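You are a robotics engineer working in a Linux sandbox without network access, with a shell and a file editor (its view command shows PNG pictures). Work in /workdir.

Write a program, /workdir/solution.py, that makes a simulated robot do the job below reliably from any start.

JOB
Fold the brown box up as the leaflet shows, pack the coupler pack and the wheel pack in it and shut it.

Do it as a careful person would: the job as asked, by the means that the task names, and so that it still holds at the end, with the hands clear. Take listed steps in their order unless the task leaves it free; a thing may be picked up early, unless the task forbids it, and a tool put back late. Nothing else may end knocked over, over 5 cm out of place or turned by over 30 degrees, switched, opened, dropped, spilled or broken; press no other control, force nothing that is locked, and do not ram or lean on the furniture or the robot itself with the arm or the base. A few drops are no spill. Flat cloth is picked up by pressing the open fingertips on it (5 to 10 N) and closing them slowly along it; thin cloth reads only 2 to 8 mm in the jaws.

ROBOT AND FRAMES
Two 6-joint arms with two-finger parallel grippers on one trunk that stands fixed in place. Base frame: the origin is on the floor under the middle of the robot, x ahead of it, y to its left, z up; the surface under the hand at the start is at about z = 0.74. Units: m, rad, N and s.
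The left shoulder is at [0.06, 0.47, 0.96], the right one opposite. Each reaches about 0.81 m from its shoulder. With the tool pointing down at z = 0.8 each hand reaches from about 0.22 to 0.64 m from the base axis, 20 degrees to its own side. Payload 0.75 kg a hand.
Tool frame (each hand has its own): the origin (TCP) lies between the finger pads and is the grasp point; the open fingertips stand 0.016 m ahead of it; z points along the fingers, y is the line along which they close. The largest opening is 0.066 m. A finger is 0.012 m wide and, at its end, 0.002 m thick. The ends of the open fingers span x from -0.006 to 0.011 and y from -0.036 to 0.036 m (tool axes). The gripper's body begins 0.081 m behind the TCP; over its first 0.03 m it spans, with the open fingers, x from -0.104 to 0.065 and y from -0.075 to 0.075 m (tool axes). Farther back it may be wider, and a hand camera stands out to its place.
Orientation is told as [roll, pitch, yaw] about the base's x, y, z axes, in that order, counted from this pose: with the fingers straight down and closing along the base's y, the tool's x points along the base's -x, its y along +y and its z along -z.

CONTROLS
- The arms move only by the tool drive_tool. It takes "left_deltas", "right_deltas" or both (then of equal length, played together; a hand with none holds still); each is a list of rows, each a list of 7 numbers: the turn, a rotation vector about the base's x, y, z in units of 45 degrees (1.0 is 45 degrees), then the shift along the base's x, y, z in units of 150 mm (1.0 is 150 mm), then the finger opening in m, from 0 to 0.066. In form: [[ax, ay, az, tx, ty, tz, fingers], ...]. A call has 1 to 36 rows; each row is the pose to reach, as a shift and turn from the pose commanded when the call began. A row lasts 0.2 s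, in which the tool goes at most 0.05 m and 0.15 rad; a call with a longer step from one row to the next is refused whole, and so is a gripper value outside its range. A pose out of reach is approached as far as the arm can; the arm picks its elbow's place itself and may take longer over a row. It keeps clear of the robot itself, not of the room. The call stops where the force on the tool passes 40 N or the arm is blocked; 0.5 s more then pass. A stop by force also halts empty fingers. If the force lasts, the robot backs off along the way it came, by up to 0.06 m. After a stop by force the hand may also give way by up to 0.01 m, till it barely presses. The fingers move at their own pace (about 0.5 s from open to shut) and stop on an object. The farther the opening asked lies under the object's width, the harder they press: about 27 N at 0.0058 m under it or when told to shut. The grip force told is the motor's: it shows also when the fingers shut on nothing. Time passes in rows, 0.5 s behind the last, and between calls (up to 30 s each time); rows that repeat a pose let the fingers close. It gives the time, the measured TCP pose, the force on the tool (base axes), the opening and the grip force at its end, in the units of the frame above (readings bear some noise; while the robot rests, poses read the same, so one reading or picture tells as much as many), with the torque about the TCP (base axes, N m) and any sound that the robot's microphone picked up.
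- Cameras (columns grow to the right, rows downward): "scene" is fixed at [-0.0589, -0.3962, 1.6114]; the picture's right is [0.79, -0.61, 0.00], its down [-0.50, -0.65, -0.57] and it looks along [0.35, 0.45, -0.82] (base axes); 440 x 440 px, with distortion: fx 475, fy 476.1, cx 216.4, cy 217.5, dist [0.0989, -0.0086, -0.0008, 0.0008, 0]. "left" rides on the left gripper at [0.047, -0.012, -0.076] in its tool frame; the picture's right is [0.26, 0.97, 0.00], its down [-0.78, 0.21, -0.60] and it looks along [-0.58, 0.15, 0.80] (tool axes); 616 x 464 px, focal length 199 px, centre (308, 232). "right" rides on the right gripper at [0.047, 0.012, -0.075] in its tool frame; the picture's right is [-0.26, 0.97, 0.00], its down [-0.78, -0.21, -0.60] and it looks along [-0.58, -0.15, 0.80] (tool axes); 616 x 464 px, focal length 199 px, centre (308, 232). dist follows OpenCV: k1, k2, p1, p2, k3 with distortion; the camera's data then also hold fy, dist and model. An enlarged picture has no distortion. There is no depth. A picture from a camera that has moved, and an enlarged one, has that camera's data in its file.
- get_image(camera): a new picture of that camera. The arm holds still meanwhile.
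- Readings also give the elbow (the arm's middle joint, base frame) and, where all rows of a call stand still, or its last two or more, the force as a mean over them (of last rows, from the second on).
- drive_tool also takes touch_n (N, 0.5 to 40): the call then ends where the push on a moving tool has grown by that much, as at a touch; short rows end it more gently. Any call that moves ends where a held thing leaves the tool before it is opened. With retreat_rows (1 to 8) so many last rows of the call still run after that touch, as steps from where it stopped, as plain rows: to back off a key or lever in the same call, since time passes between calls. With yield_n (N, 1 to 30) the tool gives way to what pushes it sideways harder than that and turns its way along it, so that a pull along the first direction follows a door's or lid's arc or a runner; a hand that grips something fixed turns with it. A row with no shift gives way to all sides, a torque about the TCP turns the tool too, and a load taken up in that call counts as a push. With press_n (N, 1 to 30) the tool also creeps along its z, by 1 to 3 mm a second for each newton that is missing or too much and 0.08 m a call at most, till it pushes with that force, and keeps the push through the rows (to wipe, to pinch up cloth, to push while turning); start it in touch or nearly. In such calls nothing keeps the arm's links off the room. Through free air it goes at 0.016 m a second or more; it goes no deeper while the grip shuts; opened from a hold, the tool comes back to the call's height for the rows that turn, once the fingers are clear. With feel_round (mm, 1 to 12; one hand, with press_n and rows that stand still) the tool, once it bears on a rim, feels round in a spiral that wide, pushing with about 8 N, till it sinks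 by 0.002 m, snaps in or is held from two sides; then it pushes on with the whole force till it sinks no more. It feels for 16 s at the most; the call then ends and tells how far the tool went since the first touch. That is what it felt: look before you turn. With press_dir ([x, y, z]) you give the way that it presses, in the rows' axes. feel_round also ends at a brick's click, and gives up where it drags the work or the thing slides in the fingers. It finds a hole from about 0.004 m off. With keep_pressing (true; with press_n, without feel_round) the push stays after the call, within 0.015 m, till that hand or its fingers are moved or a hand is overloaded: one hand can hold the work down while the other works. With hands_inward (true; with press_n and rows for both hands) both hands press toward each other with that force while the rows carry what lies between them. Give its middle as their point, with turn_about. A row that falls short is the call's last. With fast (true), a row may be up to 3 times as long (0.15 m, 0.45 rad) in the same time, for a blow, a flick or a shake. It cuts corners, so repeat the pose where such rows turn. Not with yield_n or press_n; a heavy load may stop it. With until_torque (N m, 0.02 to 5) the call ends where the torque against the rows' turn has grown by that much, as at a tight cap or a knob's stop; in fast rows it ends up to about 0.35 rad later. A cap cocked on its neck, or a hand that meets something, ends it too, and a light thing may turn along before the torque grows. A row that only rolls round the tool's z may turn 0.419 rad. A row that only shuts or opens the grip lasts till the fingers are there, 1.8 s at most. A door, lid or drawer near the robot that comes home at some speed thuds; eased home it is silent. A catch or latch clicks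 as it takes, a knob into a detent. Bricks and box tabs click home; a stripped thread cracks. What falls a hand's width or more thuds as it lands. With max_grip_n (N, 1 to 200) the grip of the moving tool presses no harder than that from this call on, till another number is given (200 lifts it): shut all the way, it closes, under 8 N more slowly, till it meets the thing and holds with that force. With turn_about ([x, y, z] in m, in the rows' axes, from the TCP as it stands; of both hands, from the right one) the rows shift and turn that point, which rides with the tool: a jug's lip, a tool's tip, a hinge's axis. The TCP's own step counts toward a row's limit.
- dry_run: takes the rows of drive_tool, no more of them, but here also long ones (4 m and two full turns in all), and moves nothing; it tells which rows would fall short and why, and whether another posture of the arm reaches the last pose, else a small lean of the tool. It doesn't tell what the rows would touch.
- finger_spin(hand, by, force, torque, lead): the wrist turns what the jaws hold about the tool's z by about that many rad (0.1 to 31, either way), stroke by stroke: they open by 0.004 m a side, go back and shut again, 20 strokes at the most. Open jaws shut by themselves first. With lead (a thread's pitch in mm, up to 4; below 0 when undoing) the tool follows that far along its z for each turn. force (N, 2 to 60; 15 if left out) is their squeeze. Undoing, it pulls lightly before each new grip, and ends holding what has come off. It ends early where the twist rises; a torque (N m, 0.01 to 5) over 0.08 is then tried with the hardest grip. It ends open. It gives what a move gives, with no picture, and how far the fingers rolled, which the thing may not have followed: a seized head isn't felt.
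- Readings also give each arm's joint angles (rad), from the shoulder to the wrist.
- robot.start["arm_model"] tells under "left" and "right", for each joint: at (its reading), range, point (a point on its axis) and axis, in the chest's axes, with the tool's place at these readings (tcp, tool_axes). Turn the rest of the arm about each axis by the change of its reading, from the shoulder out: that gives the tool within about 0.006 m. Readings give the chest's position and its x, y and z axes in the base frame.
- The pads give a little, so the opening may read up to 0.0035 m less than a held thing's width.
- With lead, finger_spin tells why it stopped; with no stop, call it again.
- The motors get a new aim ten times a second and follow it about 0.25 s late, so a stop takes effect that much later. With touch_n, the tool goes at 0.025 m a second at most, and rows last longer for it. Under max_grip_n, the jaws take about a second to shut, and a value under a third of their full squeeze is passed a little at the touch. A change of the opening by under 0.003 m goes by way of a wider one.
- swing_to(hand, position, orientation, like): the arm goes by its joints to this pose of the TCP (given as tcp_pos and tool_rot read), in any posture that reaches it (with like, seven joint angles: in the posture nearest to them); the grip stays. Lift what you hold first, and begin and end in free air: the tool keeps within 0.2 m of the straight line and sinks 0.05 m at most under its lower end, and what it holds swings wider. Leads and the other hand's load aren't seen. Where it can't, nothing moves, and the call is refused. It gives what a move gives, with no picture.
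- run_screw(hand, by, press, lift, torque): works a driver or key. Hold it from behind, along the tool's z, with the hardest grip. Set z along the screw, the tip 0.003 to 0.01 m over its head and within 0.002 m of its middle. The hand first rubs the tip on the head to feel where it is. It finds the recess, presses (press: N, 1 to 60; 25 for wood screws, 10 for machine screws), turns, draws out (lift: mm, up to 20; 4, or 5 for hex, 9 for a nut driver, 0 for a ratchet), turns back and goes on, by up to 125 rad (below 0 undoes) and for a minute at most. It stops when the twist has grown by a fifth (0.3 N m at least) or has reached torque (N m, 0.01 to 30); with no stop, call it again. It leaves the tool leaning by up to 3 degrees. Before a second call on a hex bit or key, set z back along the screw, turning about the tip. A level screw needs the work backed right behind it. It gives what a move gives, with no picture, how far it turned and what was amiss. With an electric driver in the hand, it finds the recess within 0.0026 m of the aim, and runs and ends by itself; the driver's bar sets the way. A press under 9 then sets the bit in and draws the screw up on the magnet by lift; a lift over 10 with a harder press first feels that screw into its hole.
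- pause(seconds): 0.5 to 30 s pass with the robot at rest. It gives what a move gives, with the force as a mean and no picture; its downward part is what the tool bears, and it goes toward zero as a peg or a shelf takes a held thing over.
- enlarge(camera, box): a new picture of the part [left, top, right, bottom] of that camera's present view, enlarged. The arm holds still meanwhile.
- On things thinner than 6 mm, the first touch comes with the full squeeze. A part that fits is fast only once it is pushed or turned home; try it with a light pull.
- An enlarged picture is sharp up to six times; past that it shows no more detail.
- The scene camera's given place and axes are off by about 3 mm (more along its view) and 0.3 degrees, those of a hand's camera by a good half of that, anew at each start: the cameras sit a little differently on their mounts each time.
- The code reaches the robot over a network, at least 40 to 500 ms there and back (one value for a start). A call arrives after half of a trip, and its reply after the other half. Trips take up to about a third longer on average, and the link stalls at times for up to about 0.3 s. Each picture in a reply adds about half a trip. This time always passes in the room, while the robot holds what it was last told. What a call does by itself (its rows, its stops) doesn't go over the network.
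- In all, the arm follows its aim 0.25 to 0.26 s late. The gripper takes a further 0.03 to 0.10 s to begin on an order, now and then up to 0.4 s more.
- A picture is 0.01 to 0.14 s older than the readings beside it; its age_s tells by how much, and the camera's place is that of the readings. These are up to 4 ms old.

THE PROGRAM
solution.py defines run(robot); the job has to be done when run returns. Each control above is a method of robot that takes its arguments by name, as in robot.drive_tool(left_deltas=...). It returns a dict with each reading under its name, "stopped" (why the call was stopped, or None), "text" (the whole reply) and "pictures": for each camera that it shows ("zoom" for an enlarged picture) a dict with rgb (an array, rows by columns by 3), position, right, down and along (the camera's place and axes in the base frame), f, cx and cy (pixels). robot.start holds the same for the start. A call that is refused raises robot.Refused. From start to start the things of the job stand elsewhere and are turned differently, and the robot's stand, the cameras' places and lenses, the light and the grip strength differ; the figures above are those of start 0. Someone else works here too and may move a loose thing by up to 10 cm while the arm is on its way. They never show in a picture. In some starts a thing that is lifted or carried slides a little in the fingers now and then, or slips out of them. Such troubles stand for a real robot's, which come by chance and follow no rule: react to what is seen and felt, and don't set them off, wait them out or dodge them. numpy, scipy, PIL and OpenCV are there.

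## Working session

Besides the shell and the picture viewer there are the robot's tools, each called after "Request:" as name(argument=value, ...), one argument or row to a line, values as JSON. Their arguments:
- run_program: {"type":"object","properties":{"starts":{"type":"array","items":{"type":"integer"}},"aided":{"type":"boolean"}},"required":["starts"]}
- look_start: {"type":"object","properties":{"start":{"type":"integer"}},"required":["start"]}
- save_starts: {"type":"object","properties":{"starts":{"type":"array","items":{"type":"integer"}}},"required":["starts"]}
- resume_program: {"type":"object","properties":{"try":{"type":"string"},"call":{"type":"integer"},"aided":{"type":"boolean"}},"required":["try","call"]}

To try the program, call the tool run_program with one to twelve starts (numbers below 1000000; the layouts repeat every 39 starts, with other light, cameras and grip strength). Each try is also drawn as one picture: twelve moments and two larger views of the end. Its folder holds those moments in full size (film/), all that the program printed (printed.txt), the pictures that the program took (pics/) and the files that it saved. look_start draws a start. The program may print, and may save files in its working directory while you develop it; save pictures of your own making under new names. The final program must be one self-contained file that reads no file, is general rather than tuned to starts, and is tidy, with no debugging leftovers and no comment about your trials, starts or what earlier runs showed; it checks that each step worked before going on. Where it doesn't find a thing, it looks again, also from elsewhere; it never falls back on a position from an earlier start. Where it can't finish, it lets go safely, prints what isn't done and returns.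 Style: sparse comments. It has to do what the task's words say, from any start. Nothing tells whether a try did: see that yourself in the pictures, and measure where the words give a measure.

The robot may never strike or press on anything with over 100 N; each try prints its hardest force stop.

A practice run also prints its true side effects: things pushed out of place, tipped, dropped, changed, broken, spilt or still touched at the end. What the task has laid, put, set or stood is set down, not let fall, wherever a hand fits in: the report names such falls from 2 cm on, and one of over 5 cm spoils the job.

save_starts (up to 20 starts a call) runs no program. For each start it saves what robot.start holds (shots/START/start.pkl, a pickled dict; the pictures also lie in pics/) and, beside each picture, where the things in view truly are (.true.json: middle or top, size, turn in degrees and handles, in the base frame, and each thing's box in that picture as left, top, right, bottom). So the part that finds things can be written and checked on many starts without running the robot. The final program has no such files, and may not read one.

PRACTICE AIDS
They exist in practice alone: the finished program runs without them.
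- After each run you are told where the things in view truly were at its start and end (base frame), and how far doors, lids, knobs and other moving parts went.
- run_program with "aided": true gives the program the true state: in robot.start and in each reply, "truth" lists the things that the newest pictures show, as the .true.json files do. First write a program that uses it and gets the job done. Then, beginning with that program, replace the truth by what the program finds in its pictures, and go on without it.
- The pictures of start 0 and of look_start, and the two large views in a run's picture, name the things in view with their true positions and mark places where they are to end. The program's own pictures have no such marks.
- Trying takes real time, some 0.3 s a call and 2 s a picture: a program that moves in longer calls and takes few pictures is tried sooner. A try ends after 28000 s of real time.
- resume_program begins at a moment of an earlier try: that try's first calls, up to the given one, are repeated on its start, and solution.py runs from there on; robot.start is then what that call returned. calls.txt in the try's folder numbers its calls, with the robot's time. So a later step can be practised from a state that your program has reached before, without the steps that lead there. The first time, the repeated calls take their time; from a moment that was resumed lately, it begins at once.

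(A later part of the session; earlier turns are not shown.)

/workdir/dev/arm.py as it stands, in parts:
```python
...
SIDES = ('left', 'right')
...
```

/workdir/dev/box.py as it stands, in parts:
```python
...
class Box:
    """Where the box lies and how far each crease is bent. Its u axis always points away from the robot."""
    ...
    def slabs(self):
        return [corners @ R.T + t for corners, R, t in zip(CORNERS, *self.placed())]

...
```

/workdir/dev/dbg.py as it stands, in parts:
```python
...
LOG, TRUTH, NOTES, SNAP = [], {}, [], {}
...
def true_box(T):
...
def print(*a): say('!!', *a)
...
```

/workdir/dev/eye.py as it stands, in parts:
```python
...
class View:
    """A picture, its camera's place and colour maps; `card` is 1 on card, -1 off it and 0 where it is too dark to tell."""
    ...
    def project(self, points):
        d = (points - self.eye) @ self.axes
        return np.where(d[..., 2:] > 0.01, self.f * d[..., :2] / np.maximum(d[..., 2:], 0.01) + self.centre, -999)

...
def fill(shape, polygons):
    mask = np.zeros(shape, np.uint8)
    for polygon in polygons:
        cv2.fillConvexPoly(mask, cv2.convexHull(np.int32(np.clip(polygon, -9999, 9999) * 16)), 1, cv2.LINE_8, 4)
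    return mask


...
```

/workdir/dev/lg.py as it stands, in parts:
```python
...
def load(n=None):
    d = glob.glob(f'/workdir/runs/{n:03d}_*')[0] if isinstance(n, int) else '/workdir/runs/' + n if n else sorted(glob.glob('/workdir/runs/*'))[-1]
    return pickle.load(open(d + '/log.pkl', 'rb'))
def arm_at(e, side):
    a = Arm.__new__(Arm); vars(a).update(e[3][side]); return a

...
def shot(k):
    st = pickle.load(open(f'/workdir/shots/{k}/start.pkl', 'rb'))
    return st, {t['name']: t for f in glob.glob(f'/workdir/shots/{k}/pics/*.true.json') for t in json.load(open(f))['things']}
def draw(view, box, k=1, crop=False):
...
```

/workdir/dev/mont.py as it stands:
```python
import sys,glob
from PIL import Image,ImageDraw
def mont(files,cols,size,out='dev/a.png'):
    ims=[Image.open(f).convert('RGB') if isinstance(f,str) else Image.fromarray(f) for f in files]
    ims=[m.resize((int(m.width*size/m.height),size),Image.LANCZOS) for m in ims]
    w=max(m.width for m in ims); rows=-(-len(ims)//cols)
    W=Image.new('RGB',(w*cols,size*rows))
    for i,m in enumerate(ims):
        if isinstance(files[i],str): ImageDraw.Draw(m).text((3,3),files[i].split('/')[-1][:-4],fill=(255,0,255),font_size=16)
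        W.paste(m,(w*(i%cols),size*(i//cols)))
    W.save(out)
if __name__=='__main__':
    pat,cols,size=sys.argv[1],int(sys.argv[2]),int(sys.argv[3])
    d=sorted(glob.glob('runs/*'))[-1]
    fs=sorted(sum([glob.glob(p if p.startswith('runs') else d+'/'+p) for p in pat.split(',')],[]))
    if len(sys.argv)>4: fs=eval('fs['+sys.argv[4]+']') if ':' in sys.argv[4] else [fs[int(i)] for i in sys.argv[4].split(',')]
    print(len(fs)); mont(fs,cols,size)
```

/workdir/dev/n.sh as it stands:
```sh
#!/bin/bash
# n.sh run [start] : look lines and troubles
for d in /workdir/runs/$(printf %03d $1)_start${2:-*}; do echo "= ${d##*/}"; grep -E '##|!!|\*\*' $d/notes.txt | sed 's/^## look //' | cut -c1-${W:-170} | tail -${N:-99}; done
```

Request:
run_program(
  starts=[1,2,15,16],
  aided=true,
)

```text
start 1: the program ran to its end; ended at 601 s after 225 calls; force stops 0; side effects: none; picture: runs/051_start1/film.png
truly, at the start (base frame, m): brown box middle [0.357, -0.009, 0.741], turned -8.0 degrees; coupler pack middle [0.313, 0.369, 0.748], turned 94.0 degrees; brown box inside top [0.357, -0.008, 0.743], turned -8.0 degrees; wheel pack middle [0.481, -0.398, 0.748], turned 45.0 degrees; brown box inner wall middle [0.337, -0.16, 0.741], turned to -0.0 degrees (shut 90.0, open 0.0); brown box right front ear middle [0.465, -0.12, 0.741], turned to -0.0 degrees (shut 90.0, open 0.0); brown box wall top middle [0.34, -0.132, 0.741], turned to -0.0 degrees (shut 90.0, open 0.0); brown box front wall middle [0.344, -0.103, 0.741], turned to -0.0 degrees (shut 90.0, open 0.0); brown box back wall middle [0.37, 0.084, 0.741], turned to -0.0 degrees (shut 90.0, open 0.0); brown box lid middle [0.382, 0.173, 0.741], turned to -0.0 degrees (shut 90.0,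 open 0.0); brown box right side middle [0.478, -0.026, 0.741], turned to 0.0 degrees (shut 90.0, open 0.0); brown box left back ear middle [0.249, 0.1, 0.741], turned to 0.0 degrees (shut 90.0, open 0.0); brown box left lid wing middle [0.272, 0.191, 0.741], turned to 0.0 degrees (shut 90.0, open 0.0); brown box left front ear middle [0.223, -0.087, 0.741], turned to -0.0 degrees (shut 90.0, open 0.0); brown box lid flap middle [0.393, 0.257, 0.741], turned to 0.0 degrees (shut 90.0, open 0.0); brown box left side middle [0.236, 0.007, 0.741], turned to 0.0 degrees (shut 90.0, open 0.0)
truly, at the end (base frame, m): brown box wall top middle [0.368, -0.086, 0.793], turned to 85.5 degrees (shut 90.0, open 0.0); brown box front wall middle [0.368, -0.089, 0.767], turned to 89.5 degrees (shut 90.0, open 0.0); brown box inner wall middle [0.368, -0.082, 0.768], turned to 93.7 degrees (shut 90.0, open 0.0); brown box lid flap middle [0.368, -0.077, 0.768], turned to 85.8 degrees (shut 90.0, open 0.0); brown box lid middle [0.371, -0.012, 0.791], turned to 93.9 degrees (shut 90.0, open 0.0); brown box left lid wing middle [0.279, -0.011, 0.772], turned to 89.8 degrees (shut 90.0, open 0.0); brown box left side middle [0.274, -0.015, 0.767], turned to 89.9 degrees (shut 90.0, open 0.0); brown box right side middle [0.467, -0.024, 0.767], turned to 89.9 degrees (shut 90.0, open 0.0); brown box back wall middle [0.374, 0.051, 0.767], turned to 87.6 degrees (shut 90.0, open 0.0); box leaflet middle [0.737, 0.017, 0.873], turned -79.0 degrees
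truly, parts that move: brown box inner wall turns from 90 (shut) to 0 (open) degrees: -0 at the start, -0 to 109.5 on the way, 93.7 at the end; brown box right front ear turns from 90 (shut) to 0 (open) degrees: -0 at the start, -72.4 to 142.8 on the way, 89.6 at the end; brown box wall top turns from 90 (shut) to 0 (open) degrees: -0 at the start, -0.4 to 97.3 on the way, 85.5 at the end; brown box front wall turns from 90 (shut) to 0 (open) degrees: -0 at the start, -1.6 to 90.5 on the way, 89.5 at the end; brown box back wall turns from 90 (shut) to 0 (open) degrees: -0 at the start, -1.6 to 90.5 on the way, 87.6 at the end; brown box lid turns from 90 (shut) to 0 (open) degrees: -0 at the start, -4.8 to 94.1 on the way, 93.9 at the end; brown box right side turns from 90 (shut) to 0 (open) degrees: 0 at the start, 0 to 159.1 on the way, 89.9 at the end; brown box left back ear turns from 90 (shut) to 0 (open) degrees: 0 at the start, -51.6 to 151.4 on the way, 89.6 at the end

start 2: the program ran to its end; ended at 650 s after 251 calls; force stops 0; side effects: none; picture: runs/051_start2/film.png
truly, at the start (base frame, m): brown box middle [0.434, 0.014, 0.741], turned -174.0 degrees; coupler pack middle [0.411, 0.297, 0.748], turned 124.0 degrees; brown box inside top [0.434, 0.013, 0.743], turned -174.0 degrees; wheel pack middle [0.331, -0.339, 0.748], turned 115.0 degrees; brown box right lid wing middle [0.341, -0.183, 0.741], turned to 0.0 degrees (shut 90.0, open 0.0); brown box lid middle [0.452, -0.169, 0.741], turned to -0.0 degrees (shut 90.0, open 0.0); brown box right back ear middle [0.322, -0.091, 0.741], turned to 0.0 degrees (shut 90.0, open 0.0); brown box back wall middle [0.443, -0.08, 0.741], turned to -0.0 degrees (shut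 90.0, open 0.0); brown box lid flap middle [0.46, -0.254, 0.741], turned to 0.0 degrees (shut 90.0, open 0.0); brown box right side middle [0.312, 0.003, 0.741], turned to 0.0 degrees (shut 90.0, open 0.0); brown box left lid wing middle [0.563, -0.161, 0.741], turned to 0.0 degrees (shut 90.0, open 0.0); brown box right front ear middle [0.303, 0.097, 0.741], turned to -0.0 degrees (shut 90.0, open 0.0); brown box left back ear middle [0.565, -0.068, 0.741], turned to 0.0 degrees (shut 90.0, open 0.0); brown box wall top middle [0.422, 0.138, 0.741], turned to -0.0 degrees (shut 90.0, open 0.0); brown box front wall middle [0.425, 0.109, 0.741], turned to -0.0 degrees (shut 90.0, open 0.0); brown box inner wall middle [0.419, 0.166, 0.741], turned to -0.0 degrees (shut 90.0, open 0.0)
truly, at the end (base frame, m): brown box wall top middle [0.362, 0.078, 0.793], turned to 84.3 degrees (shut 90.0, open 0.0); brown box front wall middle [0.362, 0.082, 0.767], turned to 89.5 degrees (shut 90.0, open 0.0); brown box inner wall middle [0.362, 0.075, 0.768], turned to 94.8 degrees (shut 90.0, open 0.0); brown box lid flap middle [0.363, 0.07, 0.766], turned to 85.1 degrees (shut 90.0, open 0.0); brown box lid middle [0.366, 0.005, 0.79], turned to 94.7 degrees (shut 90.0, open 0.0); brown box right side middle [0.269, 0.008, 0.767], turned to 89.9 degrees (shut 90.0, open 0.0); brown box left side middle [0.462, 0.017, 0.767], turned to 89.8 degrees (shut 90.0, open 0.0); brown box back wall middle [0.369, -0.058, 0.767], turned to 87.6 degrees (shut 90.0, open 0.0); box leaflet middle [0.692, -0.015, 0.873], turned -83.0 degrees
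truly, parts that move: brown box right lid wing turns from 90 (shut) to 0 (open) degrees: 0 at the start, 0 to 152.4 on the way, 89.1 at the end; brown box lid turns from 90 (shut) to 0 (open) degrees: -0 at the start, -5.8 to 95.1 on the way, 94.7 at the end; brown box right back ear turns from 90 (shut) to 0 (open) degrees: 0 at the start, -61.3 to 151.6 on the way, 89.5 at the end; brown box back wall turns from 90 (shut) to 0 (open) degrees: -0 at the start, -1.5 to 90.5 on the way, 87.6 at the end; brown box lid flap turns from 90 (shut) to 0 (open) degrees: 0 at the start, -28.8 to 117.3 on the way, 85.1 at the end; brown box right side turns from 90 (shut) to 0 (open) degrees: 0 at the start, 0 to 155.6 on the way, 89.9 at the end; brown box left lid wing turns from 90 (shut) to 0 (open) degrees: 0 at the start, 0 to 152.5 on the way, 89.2 at the end; brown box right front ear turns from 90 (shut) to 0 (open) degrees: -0 at the start, -61.3 to 143.1 on the way, 89.6 at the end

start 15: the program ran to its end; ended at 444 s after 176 calls; force stops 0; side effects: none; picture: runs/051_start15/film.png
truly, at the start (base frame, m): brown box middle [0.291, -0.063, 0.741], turned -18.0 degrees; coupler pack middle [0.324, 0.294, 0.748], turned -49.0 degrees; brown box inside top [0.291, -0.062, 0.743], turned -18.0 degrees; wheel pack middle [0.422, -0.434, 0.748], turned 94.0 degrees; brown box back wall middle [0.32, 0.027, 0.741], turned to -0.0 degrees (shut 90.0, open 0.0); brown box lid middle [0.348, 0.112, 0.741], turned to -0.0 degrees (shut 90.0, open 0.0); brown box right lid wing middle [0.455, 0.08, 0.741], turned to 0.0 degrees (shut 90.0, open 0.0); brown box right back ear middle [0.436, -0.012, 0.741], turned to 0.0 degrees (shut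 90.0, open 0.0); brown box lid flap middle [0.375, 0.193, 0.741], turned to 0.0 degrees (shut 90.0, open 0.0); brown box left lid wing middle [0.244, 0.149, 0.741], turned to 0.0 degrees (shut 90.0, open 0.0); brown box left back ear middle [0.204, 0.064, 0.741], turned to 0.0 degrees (shut 90.0, open 0.0); box leaflet middle [0.607, 0.051, 0.873], turned -88.0 degrees; brown box right side middle [0.407, -0.101, 0.741], turned to 0.0 degrees (shut 90.0, open 0.0); blue lead middle [0.501, -0.532, 0.743]; brown box left side middle [0.175, -0.025, 0.741], turned to -0.0 degrees (shut 90.0, open 0.0); brown box right front ear middle [0.377, -0.191, 0.741], turned to -0.0 degrees (shut 90.0, open 0.0)
truly, at the end (base frame, m): brown box middle [0.355, -0.009, 0.742], turned -3.0 degrees; coupler pack middle [0.322, 0.346, 0.748], turned -108.0 degrees; brown box inside top [0.356, -0.007, 0.743], turned -3.0 degrees; wheel pack middle [0.422, -0.434, 0.748], turned 94.0 degrees; brown box right front ear middle [0.419, -0.082, 0.767], turned to 83.3 degrees (shut 90.0, open 0.0); brown box left front ear middle [0.284, -0.074, 0.767], turned to 83.5 degrees (shut 90.0, open 0.0); brown box inner wall middle [0.348, -0.161, 0.743], turned to 1.2 degrees (shut 90.0, open 0.0); brown box wall top middle [0.349, -0.133, 0.742], turned to 1.2 degrees (shut 90.0, open 0.0); brown box lid flap middle [0.37, 0.26, 0.742], turned to 0.2 degrees (shut 90.0, open 0.0); brown box front wall middle [0.351, -0.104, 0.742], turned to 0.4 degrees (shut 90.0, open 0.0); brown box lid middle [0.365, 0.175, 0.742], turned to 0.0 degrees (shut 90.0, open 0.0); brown box right side middle [0.452, -0.014, 0.767], turned to 90.6 degrees (shut 90.0, open 0.0); brown box left lid wing middle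 [0.254, 0.184, 0.742], turned to 0.2 degrees (shut 90.0, open 0.0); brown box left side middle [0.259, -0.004, 0.767], turned to 89.7 degrees (shut 90.0, open 0.0); brown box right lid wing middle [0.476, 0.172, 0.742], turned to 0.8 degrees (shut 90.0, open 0.0); brown box left back ear middle [0.291, 0.061, 0.767], turned to 88.5 degrees (shut 90.0, open 0.0)
truly, parts that move: brown box back wall turns from 90 (shut) to 0 (open) degrees: -0 at the start, -1.6 to 3.3 on the way, -0.1 at the end; brown box lid turns from 90 (shut) to 0 (open) degrees: -0 at the start, -0.1 to 1.2 on the way, 0 at the end; brown box right lid wing turns from 90 (shut) to 0 (open) degrees: 0 at the start, 0 to 0.8 on the way, 0.8 at the end; brown box right back ear turns from 90 (shut) to 0 (open) degrees: 0 at the start, -62 to 152.4 on the way, 89.5 at the end; brown box lid flap turns from 90 (shut) to 0 (open) degrees: 0 at the start, 0 to 0.2 on the way, 0.2 at the end; brown box left lid wing turns from 90 (shut) to 0 (open) degrees: 0 at the start, 0 to 0.3 on the way, 0.2 at the end; brown box left back ear turns from 90 (shut) to 0 (open) degrees: 0 at the start, -65.8 to 150.7 on the way, 88.5 at the end; brown box right side turns from 90 (shut) to 0 (open) degrees: 0 at the start, 0 to 156 on the way, 90.6 at the end

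start 16: the program ran to its end; ended at 434 s after 130 calls; force stops 1, the hardest at 40 N; side effects: none; picture: runs/051_start16/film.png
truly, at the start (base frame, m): brown box middle [0.446, -0.029, 0.741], turned 1.0 degrees; coupler pack middle [0.525, 0.347, 0.748], turned 39.0 degrees; brown box inside top [0.446, -0.028, 0.743], turned 1.0 degrees; wheel pack middle [0.381, -0.305, 0.748], turned 77.0 degrees; brown box left front ear middle [0.325, -0.127, 0.741], turned to -0.0 degrees (shut 90.0, open 0.0); brown box left lid wing middle [0.331, 0.156, 0.741], turned to 0.0 degrees (shut 90.0, open 0.0); brown box left back ear middle [0.322, 0.063, 0.741], turned to 0.0 degrees (shut 90.0, open 0.0); brown box left side middle [0.323, -0.032, 0.741], turned to 0.0 degrees (shut 90.0, open 0.0); brown box front wall middle [0.447, -0.124, 0.741], turned to -0.0 degrees (shut 90.0, open 0.0); brown box lid middle [0.442, 0.155, 0.741], turned to -0.0 degrees (shut 90.0, open 0.0); brown box wall top middle [0.448, -0.153, 0.741], turned to -0.0 degrees (shut 90.0, open 0.0); brown box back wall middle [0.444, 0.065, 0.741], turned to -0.0 degrees (shut 90.0, open 0.0); brown box inner wall middle [0.448, -0.181, 0.741], turned to -0.0 degrees (shut 90.0, open 0.0); brown box lid flap middle [0.441, 0.24, 0.741], turned to 0.0 degrees (shut 90.0, open 0.0); brown box right lid wing middle [0.553, 0.16, 0.741], turned to 0.0 degrees (shut 90.0, open 0.0); brown box right front ear middle [0.569, -0.122, 0.741], turned to -0.0 degrees (shut 90.0, open 0.0)
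truly, at the end (base frame, m): brown box middle [0.38, -0.011, 0.742], turned -4.0 degrees; coupler pack middle [0.525, 0.347, 0.748], turned 39.0 degrees; brown box inside top [0.38, -0.009, 0.743], turned -4.0 degrees; wheel pack middle [0.381, -0.305, 0.748], turned 77.0 degrees; brown box left front ear middle [0.309, -0.076, 0.766], turned to 83.9 degrees (shut 90.0, open 0.0); brown box right front ear middle [0.443, -0.084, 0.768], turned to 84.2 degrees (shut 90.0, open 0.0); brown box lid flap middle [0.396, 0.258, 0.742], turned to 0.2 degrees (shut 90.0, open 0.0); brown box wall top middle [0.372, -0.134, 0.741], turned to -0.0 degrees (shut 90.0, open 0.0); brown box lid middle [0.391, 0.173, 0.742], turned to 0.0 degrees (shut 90.0, open 0.0); brown box inner wall middle [0.37, -0.163, 0.742], turned to 0.0 degrees (shut 90.0, open 0.0); brown box front wall middle [0.374, -0.106, 0.742], turned to -0.0 degrees (shut 90.0, open 0.0); brown box left lid wing middle [0.28, 0.183, 0.742], turned to 0.1 degrees (shut 90.0, open 0.0); brown box left back ear middle [0.292, 0.089, 0.767], turned to 3.7 degrees (shut 90.0, open 0.0); brown box left side middle [0.284, -0.005, 0.767], turned to 91.9 degrees (shut 90.0, open 0.0); brown box right side middle [0.476, -0.017, 0.767], turned to 88.7 degrees (shut 90.0, open 0.0); brown box back wall middle [0.386, 0.084, 0.741], turned to -0.0 degrees (shut 90.0, open 0.0)
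truly, parts that move: brown box left front ear turns from 90 (shut) to 0 (open) degrees: -0 at the start, -58.2 to 142.2 on the way, 83.9 at the end; brown box left lid wing turns from 90 (shut) to 0 (open) degrees: 0 at the start, 0 to 0.2 on the way, 0.1 at the end; brown box left back ear turns from 90 (shut) to 0 (open) degrees: 0 at the start, -58.2 to 20.8 on the way, 3.7 at the end; brown box left side turns from 90 (shut) to 0 (open) degrees: 0 at the start, 0 to 154.6 on the way, 91.9 at the end; brown box front wall turns from 90 (shut) to 0 (open) degrees: -0 at the start, -5.6 to 1 on the way, -0 at the end; brown box lid turns from 90 (shut) to 0 (open) degrees: -0 at the start, -0.2 to 2.4 on the way, 0 at the end; brown box wall top turns from 90 (shut) to 0 (open) degrees: -0 at the start, -0.2 to 1.4 on the way, -0 at the end; brown box back wall turns from 90 (shut) to 0 (open) degrees: -0 at the start, -3.3 to 1.7 on the way, -0 at the end
```

```bash
cd /workdir && W=150 dev/n.sh 51 | sed 's/ at [0-9]* [-0-9]* [-0-9.]* err/ e/'
```

```text
= 051_start1
## survey 18 t22 e -4.3 -0.4 0.2 q0.95/12
## edge 0.195 leaflet [ 685. -206.  605.  206.] [array([ 460., -400.]), array([310., 355.])]
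23 t32 e -4.9 0.4 0.2 q0.97/2
35 t71 e -4.5 -0.3 0.1 q0.97/2 fs=7(8) ffe=0(0) fbe=-0(0)
47 t110 e -3.9 0.1 0.2 q0.94/2 fs=94(94) ffe=-39(-39) fbe=-37(-39)
52 t119 e -4.8 0.3 0.3 q0.93/2
60 t141 e -4.6 -0.1 0.3 q0.93/2 ns=2(2) nfe=-0(0) nbe=-0(0)
72 t180 e -4.7 -0.2 0.2 q0.91/2 ns=91(90) nfe=-26(-26) nbe=-25(-26)
79 t190 e -4.6 -0.3 0.2 q0.92/2
93 t243 e -4.6 0.7 0.2 q0.93/2 fs=92(91) ns=92(90) ffe=100(84) nfe=105(84)
107 t299 e -4.3 -0.6 0.3 q0.96/2 fs=92(91) ns=92(91) ffe=100(84) nfe=105(84) fbe=91(88) nbe=87(89)
114 t314 e -4.1 0.6 0.2 q0.94/2 ffe=100(83) nfe=105(84) front=14(13) top=5(1) inner=-9(1)
135 t348 e -4.8 0.6 0.2 q0.89/2 ffe=100(90) nfe=105(90) front=94(90) top=45(75) inner=124(104)
136 t352 seat_tabs l: e -0,4,-1 F 7,-4,2 w65.6/0 r: e -3,-1,-5 F 6,6,19 w39.3/0 ** heard: click, click
140 t354 e -4.6 0.4 0.2 q0.90/2 ffe=100(90) nfe=105(90) front=92(89) top=52(88) inner=136(91)
151 t390 e -4.9 -0.6 -0.0 q0.84/2 ffe=100(90) nfe=105(90) top=52(87) inner=136(92) back=39(39) lid=0(0) fw=-2(0) nw=-1(0) flap=0(1)
163 t435 e -4.5 -0.5 0.2 q0.88/2 ffe=100(90) nfe=105(90) top=52(86) inner=136(93) back=40(40) lid=-1(-2) fw=91(90) nw=-1(0) flap=-4(
174 t476 e -4.9 -0.4 0.0 q0.87/2 ffe=100(90) nfe=105(90) top=52(86) inner=136(93) back=37(39) lid=1(-2) fw=91(90) nw=92(91) flap=-5(
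185 t506 e -4.2 -0.3 0.3 q0.89/2 ffe=100(90) nfe=105(90) top=52(86) inner=136(94) back=32(33) lid=1(-0) fw=91(90) nw=92(91) flap=71(
197 t533 e -4.2 0.0 0.2 q0.89/2 ffe=100(90) nfe=105(90) top=52(86) inner=136(94) back=32(33) lid=2(-0) flap=70(66)
209 t562 e -4.3 -0.2 0.1 q0.88/2 ffe=100(90) nfe=105(90) top=52(86) inner=136(94) back=32(33) lid=2(-0) flap=70(66)
225 t600 e -4.7 0.0 -0.1 q0.85/2 ffe=100(90) nfe=105(90) top=52(86) inner=136(94) back=87(88) lid=89(94) fw=70(90) nw=75(90) flap=98
## DONE
= 051_start15
## survey 18 t23 e 1.9 0.3 -0.0 q0.95/12
## edge 0.19 leaflet [ 526. -165.  504.  255.] [array([ 415., -420.]), array([325., 285.])]
30 t43 e 1.9 0.8 -0.1 q0.96/2
35 t54 e 1.4 0.5 0.0 q0.97/2
43 t76 e 1.5 0.8 -0.0 q0.95/2 fs=2(3) ffe=0(0) fbe=-0(0)
55 t117 e 1.5 0.7 -0.1 q0.92/2 fs=91(91) ffe=-30(-29) fbe=-28(-29)
60 t128 e 1.6 0.3 0.1 q0.82/2 ffe=-30(-13)
65 t137 e 1.1 0.3 -0.0 q0.81/2 ffe=-30(-5)
73 t160 e 1.0 0.5 -0.1 q0.80/2 ns=-1(1) ffe=-30(-7) nfe=1(0) nbe=1(0)
85 t201 e 1.2 0.4 -0.0 q0.81/2 ns=94(93) ffe=-30(-8) nfe=-35(-35) nbe=-34(-35)
92 t212 e 1.3 0.7 -0.0 q0.81/2 ffe=-30(-14)
106 t266 e 1.7 0.9 0.1 q0.94/2 fs=93(92) ns=93(92) ffe=102(84) nfe=109(84)
120 t323 e 1.3 0.7 0.0 q0.96/2 fs=93(92) ns=93(91) ffe=102(84) nfe=109(84) fbe=92(90) nbe=90(89)
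127 t338 e 1.4 0.9 0.0 q0.95/2 ffe=102(84) nfe=109(84) front=-0(0) top=-2(1) inner=5(1)
134 t353 e 1.9 0.2 0.0 q0.95/2 ffe=102(84) nfe=109(84) front=-0(0) top=-2(1) inner=6(1)
141 t368 e 1.6 0.3 0.0 q0.95/2 ffe=102(83) nfe=109(84) front=0(0) top=-1(1) inner=3(1)
148 t384 e 1.5 0.7 -0.1 q0.95/2 ffe=102(83) nfe=109(84) front=-0(0) top=-2(1) inner=4(1)
155 t398 e 1.5 0.1 0.0 q0.94/2 ffe=102(83) nfe=109(84) front=-0(0) top=-1(1) inner=4(1)
162 t413 e 1.4 0.6 -0.0 q0.95/2 ffe=102(83) nfe=109(84) front=-0(0) top=-2(1) inner=5(1)
169 t428 e 1.5 0.2 -0.0 q0.94/2 ffe=102(83) nfe=109(84) front=-0(0) top=-1(1) inner=5(1)
176 t443 e 1.7 0.3 -0.1 q0.95/2 ffe=102(83) nfe=109(84) front=-1(0) top=0(1) inner=4(1)
!! Traceback run:1345 main:1355 work:1226 fold_front:1006 achieve:807 | Trouble('could not lock the front wall')
= 051_start16
## survey 18 t31 e 3.0 0.6 0.3 q0.87/12
## edge 0.29 leaflet [ 787. -170.  693.  240.] [array([ 385., -285.]), array([520., 335.])]
23 t45 e 2.7 0.7 0.2 q0.77/2
31 t72 e 3.0 0.0 0.3 q0.81/2 fs=5(6) ffe=-0(0) fbe=-0(0)
43 t118 e 3.1 0.2 0.3 q0.68/2 fs=88(88) ffe=-16(-16) fbe=-15(-16)
48 t132 e 2.7 0.5 0.3 q0.72/2
56 t159 e 2.4 0.1 0.3 q0.88/2 ns=-1(4) nfe=1(0) nbe=3(0)
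68 t204 e 2.8 0.6 0.4 q0.91/2 ns=91(92) nfe=-30(-31) nbe=-29(-31)
78 t226 e 3.1 0.1 0.4 q0.63/4
92 t290 e 3.2 1.1 0.2 q0.63/2 fs=88(88) ns=13(89) ffe=93(84) nfe=87(84)
99 t328 fold_ear l: e -39,2,31 F 0,-0,2 w43.8/0 !! left hand out of reach, approached as far as the arm can: row 6 (row 6: the arm would meet the robo
!! While trying to turn the ears in: a hand was stopped on its way.
100 t330 let_go l: e -1,2,47 F -3,4,1 w0.0/17 r: e 0,0,0 F -8,-5,24 w66.0/0 !! left hand out of reach, approached as far as the arm can: row 1 (row 1:
108 t350 e 3.0 0.8 0.2 q0.62/4 fs=89(89) ns=21(89) fbe=94(151) nbe=-1(-31)
!! While trying to turn the ears in: the near back ear is not between the fingers.
115 t376 e 2.8 0.2 0.3 q0.75/2 fs=89(89) ns=26(74) fbe=92(151) nbe=10(-32)
117 t390 fold_ear l: e 0,1,12 F 8,-6,6 w2.1/32 !! stopped in row 35 (left hand): the force on the tool passed its limit at 40 N (the readings are from
!! While trying to turn the ears in: a hand was stopped on its way.
122 t403 e 2.8 -0.1 0.2 q0.75/2 fs=89(89) ns=24(88) fbe=89(151) nbe=4(-3)
!! While trying to turn the ears in: the near back ear is not between the fingers.
130 t432 e 2.8 0.2 0.2 q0.76/2 fs=89(89) ns=12(92) fbe=91(151) nbe=-15(4)
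!! Traceback run:1345 main:1355 work:1225 fold_ears:936 achieve:807 | Trouble('could not turn the ears in')
= 051_start2
## survey 18 t22 e 0.9 3.9 0.2 q0.98/12
## edge 0.195 leaflet [ 627. -234.  583.  184.] [array([ 335., -320.]), array([410., 295.])]
23 t31 e 0.9 4.0 0.2 q0.98/2
28 t40 e 1.3 3.4 0.3 q0.99/2
36 t63 e 1.2 3.5 0.2 q0.98/2 fs=6(6) ffe=-0(0) fbe=-0(0)
41 t71 e 1.3 3.6 0.3 q0.99/2
53 t110 e 1.2 3.4 0.2 q0.92/2 fs=89(89) ffe=-19(-19) fbe=-19(-19)
58 t118 e 1.2 3.5 0.2 q0.93/2
66 t140 e 1.4 3.2 0.2 q0.93/2 ns=6(6) nfe=-0(0) nbe=-0(0)
78 t179 e 1.0 3.3 0.2 q0.89/2 ns=93(92) nfe=-33(-32) nbe=-31(-32)
85 t189 e 0.8 3.7 0.3 q0.88/2
99 t243 e 1.2 2.9 0.3 q0.92/2 fs=90(89) ns=91(90) ffe=97(84) nfe=104(84)
113 t300 e 1.4 3.3 0.3 q0.97/2 fs=90(89) ns=92(91) ffe=97(84) nfe=104(84) fbe=86(86) nbe=84(89)
120 t315 e 0.8 3.2 0.2 q0.95/2 ffe=97(84) nfe=104(83) front=2(2) top=-2(1) inner=3(1)
127 t330 e 1.2 3.4 0.3 q0.97/2 ffe=97(84) nfe=104(83) front=5(4) top=0(1) inner=1(1)
134 t345 e 1.1 3.5 0.2 q0.96/2 ffe=97(84) nfe=104(82) front=7(6) top=1(1) inner=0(1)
141 t361 e 1.2 3.4 0.2 q0.96/2 ffe=97(83) nfe=104(82) front=10(9) top=0(1) inner=-1(1)
160 t396 e 0.7 2.1 0.5 q0.91/2 nfe=104(90) front=94(90) top=45(75) inner=123(104)
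161 t399 seat_tabs l: e -0,1,-4 F 3,-2,18 w39.6/0 r: e -1,-3,-1 F 4,4,1 w66.0/0 ** heard: click, click
165 t402 e 0.4 2.3 0.5 q0.92/2 nfe=104(90) front=92(90) top=51(85) inner=137(94)
176 t437 e 0.5 1.8 0.5 q0.90/2 nfe=104(90) top=51(85) inner=137(94) back=39(39) lid=0(0) fw=-1(1) nw=1(0) flap=0(1)
188 t483 e 0.5 2.2 0.4 q0.90/2 nfe=104(90) top=51(85) inner=137(95) back=39(39) lid=-1(-2) fw=91(90) nw=1(0) flap=-4(-3)
199 t524 e 0.7 2.4 0.4 q0.91/2 nfe=104(90) top=51(84) inner=137(95) back=39(39) lid=-1(-2) fw=90(90) nw=92(90) flap=-9(-7)
210 t556 e 0.7 2.7 0.4 q0.92/2 nfe=104(90) top=51(84) inner=137(95) back=32(33) lid=1(0) fw=91(90) nw=92(90) flap=70(66)
222 t580 e 0.7 2.4 0.5 q0.92/2 nfe=104(90) top=51(84) inner=137(95) back=32(32) lid=1(-0) flap=70(66)
235 t611 e 0.8 2.5 0.4 q0.92/2 nfe=104(90) top=51(84) inner=137(95) back=32(32) lid=1(-0) flap=70(66)
251 t650 e 0.5 2.2 0.2 q0.86/2 nfe=104(90) top=51(84) inner=137(95) back=89(88) lid=87(95) fw=67(89) nw=78(89) flap=106(85)
## DONE
```

View /workdir/runs/051_start1/film.png

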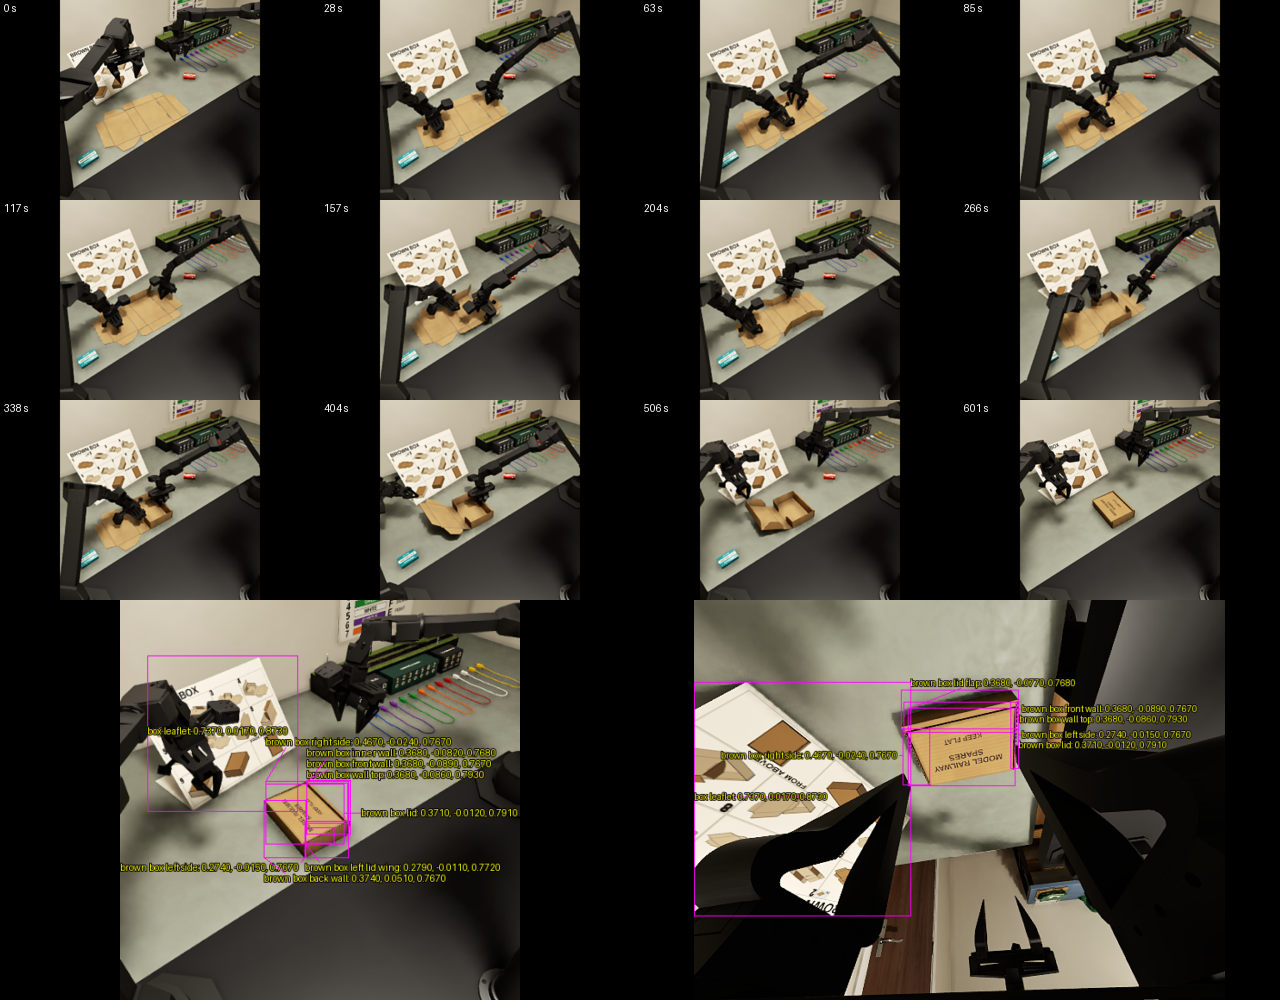

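```bash
cd /workdir && for s in 1 2 15 16; do grep -A1 -E "raise_side" runs/051_start$s/notes.txt | grep -v '^--' | sed -E 's/[lr]: e [-0-9,]+ F [-0-9,]+,(1[6-9]|2[0-9]) w[0-9.\/]+//' | cut -c1-90 | grep -v '##' | sed -n '2,5p;7,10p' ; echo; done; grep -E "rock|take_side" runs/051_start15/notes.txt | head -6 | cut -c1-120
```

```text
25 t44 raise_side r: e -1,-1,-3 F -4,-3,4 w65.6/0
26 t46 raise_side r: e -1,-4,0 F 21,9,-1 w66.0/1
27 t48 raise_side r: e -2,-6,-2 F 19,7,-6 w66.0/1
  28 pic r 371 -14 -4.3 fs=27
  30 pic r 371 -14 -4.3 fs=8
36 t79 raise_side  r: e -2,-2,0 F 3,3,-1 w65.6/0
37 t83 raise_side r: e 1,-0,-2 F -4,-3,4 w65.6/0
38 t85 raise_side r: e -2,-3,-0 F 21,9,-1 w66.0/1

30 t52 raise_side l: e 1,0,-1 F -3,2,5 w66.0/0
31 t54 raise_side l: e -3,6,0 F 20,-9,-0 w66.0/0
32 t56 raise_side l: e -9,2,-1 F 11,-9,-4 w66.0/0
  33 pic l 372 11 5.5 fs=6
43 t82 raise_side l: e -0,1,-1 F -2,3,7 w65.7/0
44 t84 raise_side l: e -2,4,0 F 22,-9,0 w66.0/0
45 t87 raise_side l: e -2,4,1 F 14,-4,-4 w66.0/1
  46 pic l 368 8 4.5 fs=31

37 t65 raise_side r: e -1,-1,-2 F -10,-9,7 w65.5/0
38 t67 raise_side r: e -1,-4,1 F 17,6,-2 w66.1/1
39 t70 raise_side r: e -16,3,-3 F 11,9,-5 w65.8/0
  40 pic r 326 -13 -5.0 fs=3
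45 t88 raise_side r: e 1,-1,-1 F 1,0,8 w65.2/0
46 t91 raise_side r: e -2,-5,0 F 12,1,-2 w66.1/1
47 t93 raise_side r: e -2,-4,-1 F 16,6,-5 w66.1/1
  48 pic r 322 -14 -7.2 fs=30

25 t60 raise_side r: e 3,-0,-3 F -12,-8,5 w66.0/0
26 t62 raise_side r: e -1,-2,1 F 22,10,-0 w66.0/0
27 t65 raise_side r: e -13,7,-2 F 14,12,-4 w66.0/0
  28 pic r 373 -13 -2.1 fs=5
33 t87 raise_side r: e 1,-0,-3 F -15,-10,5 w65.7/0
34 t90 raise_side r: e -1,-3,0 F 7,0,-1 w66.0/0
35 t92 raise_side r: e -1,-3,1 F 19,8,-5 w66.0/0
  36 pic r 369 -13 -3.8 fs=29

86 t204 take_side l: e -1,-0,-0 F 7,-2,1 w65.5/0 r: e -1,2,0 F 1,3,3 w39.8/0
87 t205 take_side r: e -1,2,-0 F 2,4,8 w2.0/27
121 t327 take_side l: e 1,1,-2 F 7,-2,3 w65.8/0 r: e -1,1,-1 F 1,3,3 w39.8/0
122 t328 take_side r: e -2,-0,-3 F 0,-1,5 w2.0/27
123 t334 rock r: e 1,3,3 F -4,-10,4 w2.0/27
128 t342 take_side l: e 0,1,-3 F 9,-3,2 w65.8/0 r: e -1,0,0 F 1,1,4 w39.8/0
```

```bash
cd /workdir/dev && cat >> lg.py <<'E'
def views_at(run, call, n=None):
    """Views of the look that ended at this call, with the box before and after and the true one."""
    from PIL import Image
    d = '/workdir/runs/' + run; L = load(run); fs = sorted(glob.glob(d + '/pics/*.png'), key=lambda f: int(os.path.basename(f).split('_')[0]))
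    fs = [f for f in fs if not os.path.basename(f).startswith('000')]
    ks = [k for k, e in enumerate(L) if e[2]['pictures']]
    look = [l for l in pickle.load(open(d + '/looks.pkl', 'rb')) if l[0] == call]
    out = []
    for k in [k for k in ks if k < call][-(n or look[0][1]):]:
        (c, p), = L[k][2]['pictures'].items()
        out.append(View(dict(p, rgb=np.array(Image.open(fs[ks.index(k)]).convert('RGB'))), arm_at(L[k], c) if c in SIDES else None))
    def mk(s):
        if not s: return None
        b = Box(*s[0], look[0][5]); b.angle.update(s[1]); return b
    return (out, look[0][2], *[mk(look[0][i]) for i in (3, 4, 6)]) if look else out
E
cat > t6.py <<'E'
from lg import *
V, names, b0, b1, bt = views_at('051_start16', 92)
mont([draw(v, b0) for v in V] + [np.dstack([np.uint8(127 + 127 * v.card)] * 3) for v in V], 2, 400, 'a.png')
E
python3 t6.py
```

```text
(no output)
```

View /workdir/dev/a.png

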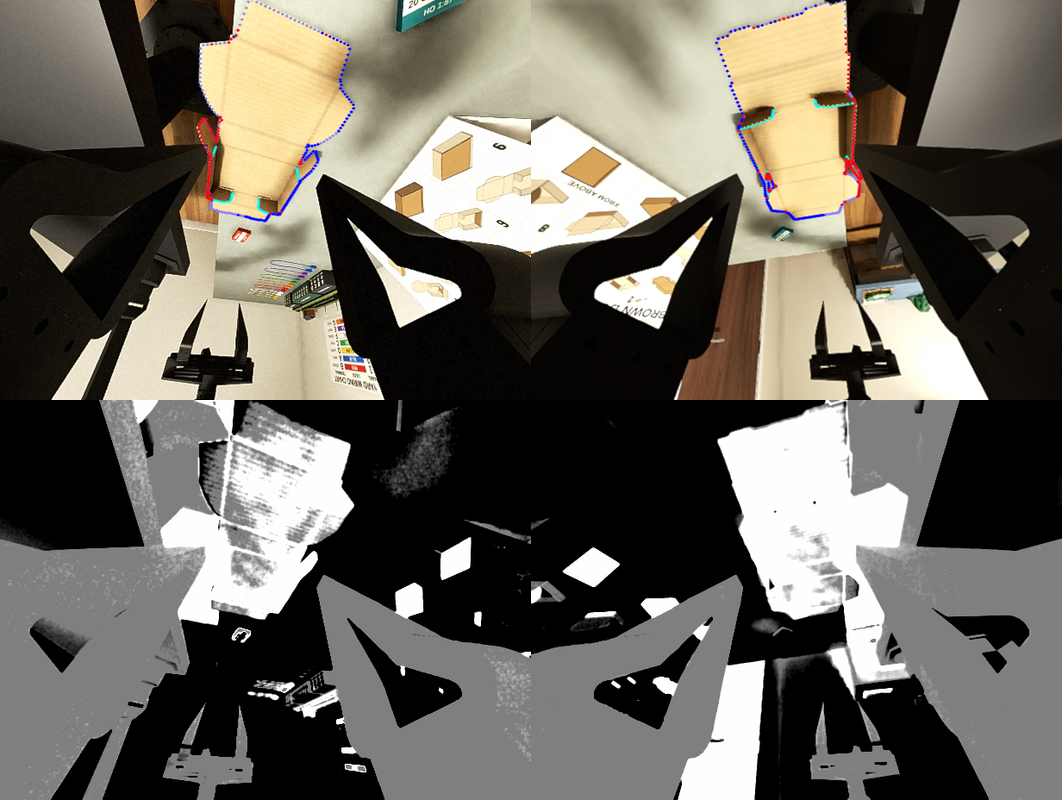

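Request:
save_starts(
  starts=[39,40,41,42,43,44,45,46,47,48,49,50,51,52,53,54,55,56,57,58],
)

```text
shots/39: start.pkl, pics/000_scene.true.json, pics/000_right.true.json, pics/000_left.true.json
shots/40: start.pkl, pics/000_scene.true.json, pics/000_right.true.json, pics/000_left.true.json
shots/41: start.pkl, pics/000_scene.true.json, pics/000_right.true.json, pics/000_left.true.json
shots/42: start.pkl, pics/000_scene.true.json, pics/000_right.true.json, pics/000_left.true.json
shots/43: start.pkl, pics/000_scene.true.json, pics/000_right.true.json, pics/000_left.true.json
shots/44: start.pkl, pics/000_scene.true.json, pics/000_right.true.json, pics/000_left.true.json
shots/45: start.pkl, pics/000_scene.true.json, pics/000_right.true.json, pics/000_left.true.json
shots/46: start.pkl, pics/000_scene.true.json, pics/000_right.true.json, pics/000_left.true.json
shots/47: start.pkl, pics/000_scene.true.json, pics/000_right.true.json, pics/000_left.true.json
shots/48: start.pkl, pics/000_scene.true.json, pics/000_right.true.json, pics/000_left.true.json
shots/49: start.pkl, pics/000_scene.true.json, pics/000_right.true.json, pics/000_left.true.json
shots/50: start.pkl, pics/000_scene.true.json, pics/000_right.true.json, pics/000_left.true.json
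shots/51: start.pkl, pics/000_scene.true.json, pics/000_right.true.json, pics/000_left.true.json
shots/52: start.pkl, pics/000_scene.true.json, pics/000_right.true.json, pics/000_left.true.json
shots/53: start.pkl, pics/000_scene.true.json, pics/000_right.true.json, pics/000_left.true.json
shots/54: start.pkl, pics/000_scene.true.json, pics/000_right.true.json, pics/000_left.true.json
shots/55: start.pkl, pics/000_scene.true.json, pics/000_right.true.json, pics/000_left.true.json
shots/56: start.pkl, pics/000_scene.true.json, pics/000_right.true.json, pics/000_left.true.json
shots/57: start.pkl, pics/000_scene.true.json, pics/000_right.true.json, pics/000_left.true.json
shots/58: start.pkl, pics/000_scene.true.json, pics/000_right.true.json, pics/000_left.true.json
```

```bash
cd /workdir/dev && cat > t7.py <<'E'
from lg import *
rows = []
for k in sorted(int(d.split('/')[-1]) for d in glob.glob('/workdir/shots/*')):
    st, T = shot(k); TRUTH.clear(); b = true_box(T)
    for c in ('left', 'right', 'scene'):
        v = View(st['pictures'][c])
        m = fill(v.card.shape, [v.project(s) for s in b.slabs() if v.project(s).min() > -900])
        r = 25 if c != 'scene' else 7
        inner = cv2.erode(m, np.ones((r, r))) * (v.light > 60) > 0
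        if inner.sum() < 300: continue
        px = v.rgb[inner].astype(float); br = px[np.argsort(px[:, 1])[int(len(px) * 0.97):]].mean(0)
        rows.append((round(np.percentile(v.brown[inner], 10)), round(np.median(v.brown[inner])), k, c, np.median(px, 0), br.round()))
rows.sort(key=lambda r: r[1])
for r in rows[:14]: print(*r)
print('bright'); rows.sort(key=lambda r: -r[5][1])
for r in rows[:8]: print(*r)
print('dark')
for r in rows[-5:]: print(*r)
print(len(rows))
V, names, b0, b1, bt = views_at('051_start16', 92)
for p in ((260, 90), (300, 100), (350, 170), (450, 150), (520, 170), (490, 50)): print(p, V[0].rgb[p[1]-2:p[1]+3, p[0]-2:p[0]+3].mean((0, 1)), V[0].brown[p[1], p[0]])
E
python3 t7.py
```

```text
Traceback (most recent call last):
  File "/workdir/dev/t7.py", line 4, in <module>
    st, T = shot(k); TRUTH.clear(); b = true_box(T)
                                        ~~~~~~~~^^^
  File "<string>", line 1269, in true_box
TypeError: 'NoneType' object is not subscriptable
```

```bash
cd /workdir/dev && sed -i 's/TRUTH.clear();/TRUTH.clear(); TRUTH.update(T);/' t7.py && python3 t7.py
```

```text
5 16 16 right [255. 232. 166.] [255. 242. 178.]
12 16 29 right [207. 193. 156.] [215. 203. 167.]
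9 17 7 right [241. 213. 164.] [255. 250. 208.]
12 20 17 right [255. 237. 180.] [255. 246. 191.]
13 20 26 scene [174. 157. 117.] [183. 167. 131.]
6 21 3 scene [252. 229. 165.] [255. 239. 178.]
10 21 57 right [255. 235. 171.] [255. 248. 188.]
19 25 17 left [228. 202. 152.] [239. 217. 170.]
21 25 23 scene [191. 172. 129.] [206. 188. 144.]
20 25 29 left [231. 208. 166.] [243. 223. 184.]
19 26 3 right [236. 209. 149.] [246. 220. 162.]
22 26 17 scene [198. 180. 131.] [206. 189. 141.]
21 26 23 left [231. 208. 157.] [244. 223. 176.]
21 26 41 right [231. 209. 169.] [240. 219. 182.]
bright
9 17 7 right [241. 213. 164.] [255. 250. 208.]
10 21 57 right [255. 235. 171.] [255. 248. 188.]
12 20 17 right [255. 237. 180.] [255. 246. 191.]
27 36 26 right [253. 233. 174.] [255. 244. 188.]
5 16 16 right [255. 232. 166.] [255. 242. 178.]
13 28 16 scene [253. 226. 153.] [255. 242. 170.]
6 21 3 scene [252. 229. 165.] [255. 239. 178.]
18 28 2 scene [253. 226. 172.] [255. 238. 188.]
dark
39 42 36 left [174. 146. 100.] [186. 159. 113.]
32 36 25 left [169. 144. 100.] [179. 156. 111.]
26 31 28 scene [164. 145.  99.] [172. 155. 110.]
31 35 50 right [160. 136.  86.] [167. 144.  95.]
32 36 12 scene [157. 134.  86.] [165. 144.  96.]
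176
(260, 90) [250.5 224.1 162.2] 19.641846
(300, 100) [253.6 224.9 159.2] 25.782135
(350, 170) [238.9 208.7 144.8] 29.636093
(450, 150) [175.  170.2 143.9] -32.979202
(520, 170) [232.6 214.  169.9] -13.411926
(490, 50) [90.5 84.9 65.2] -1.7997131
```

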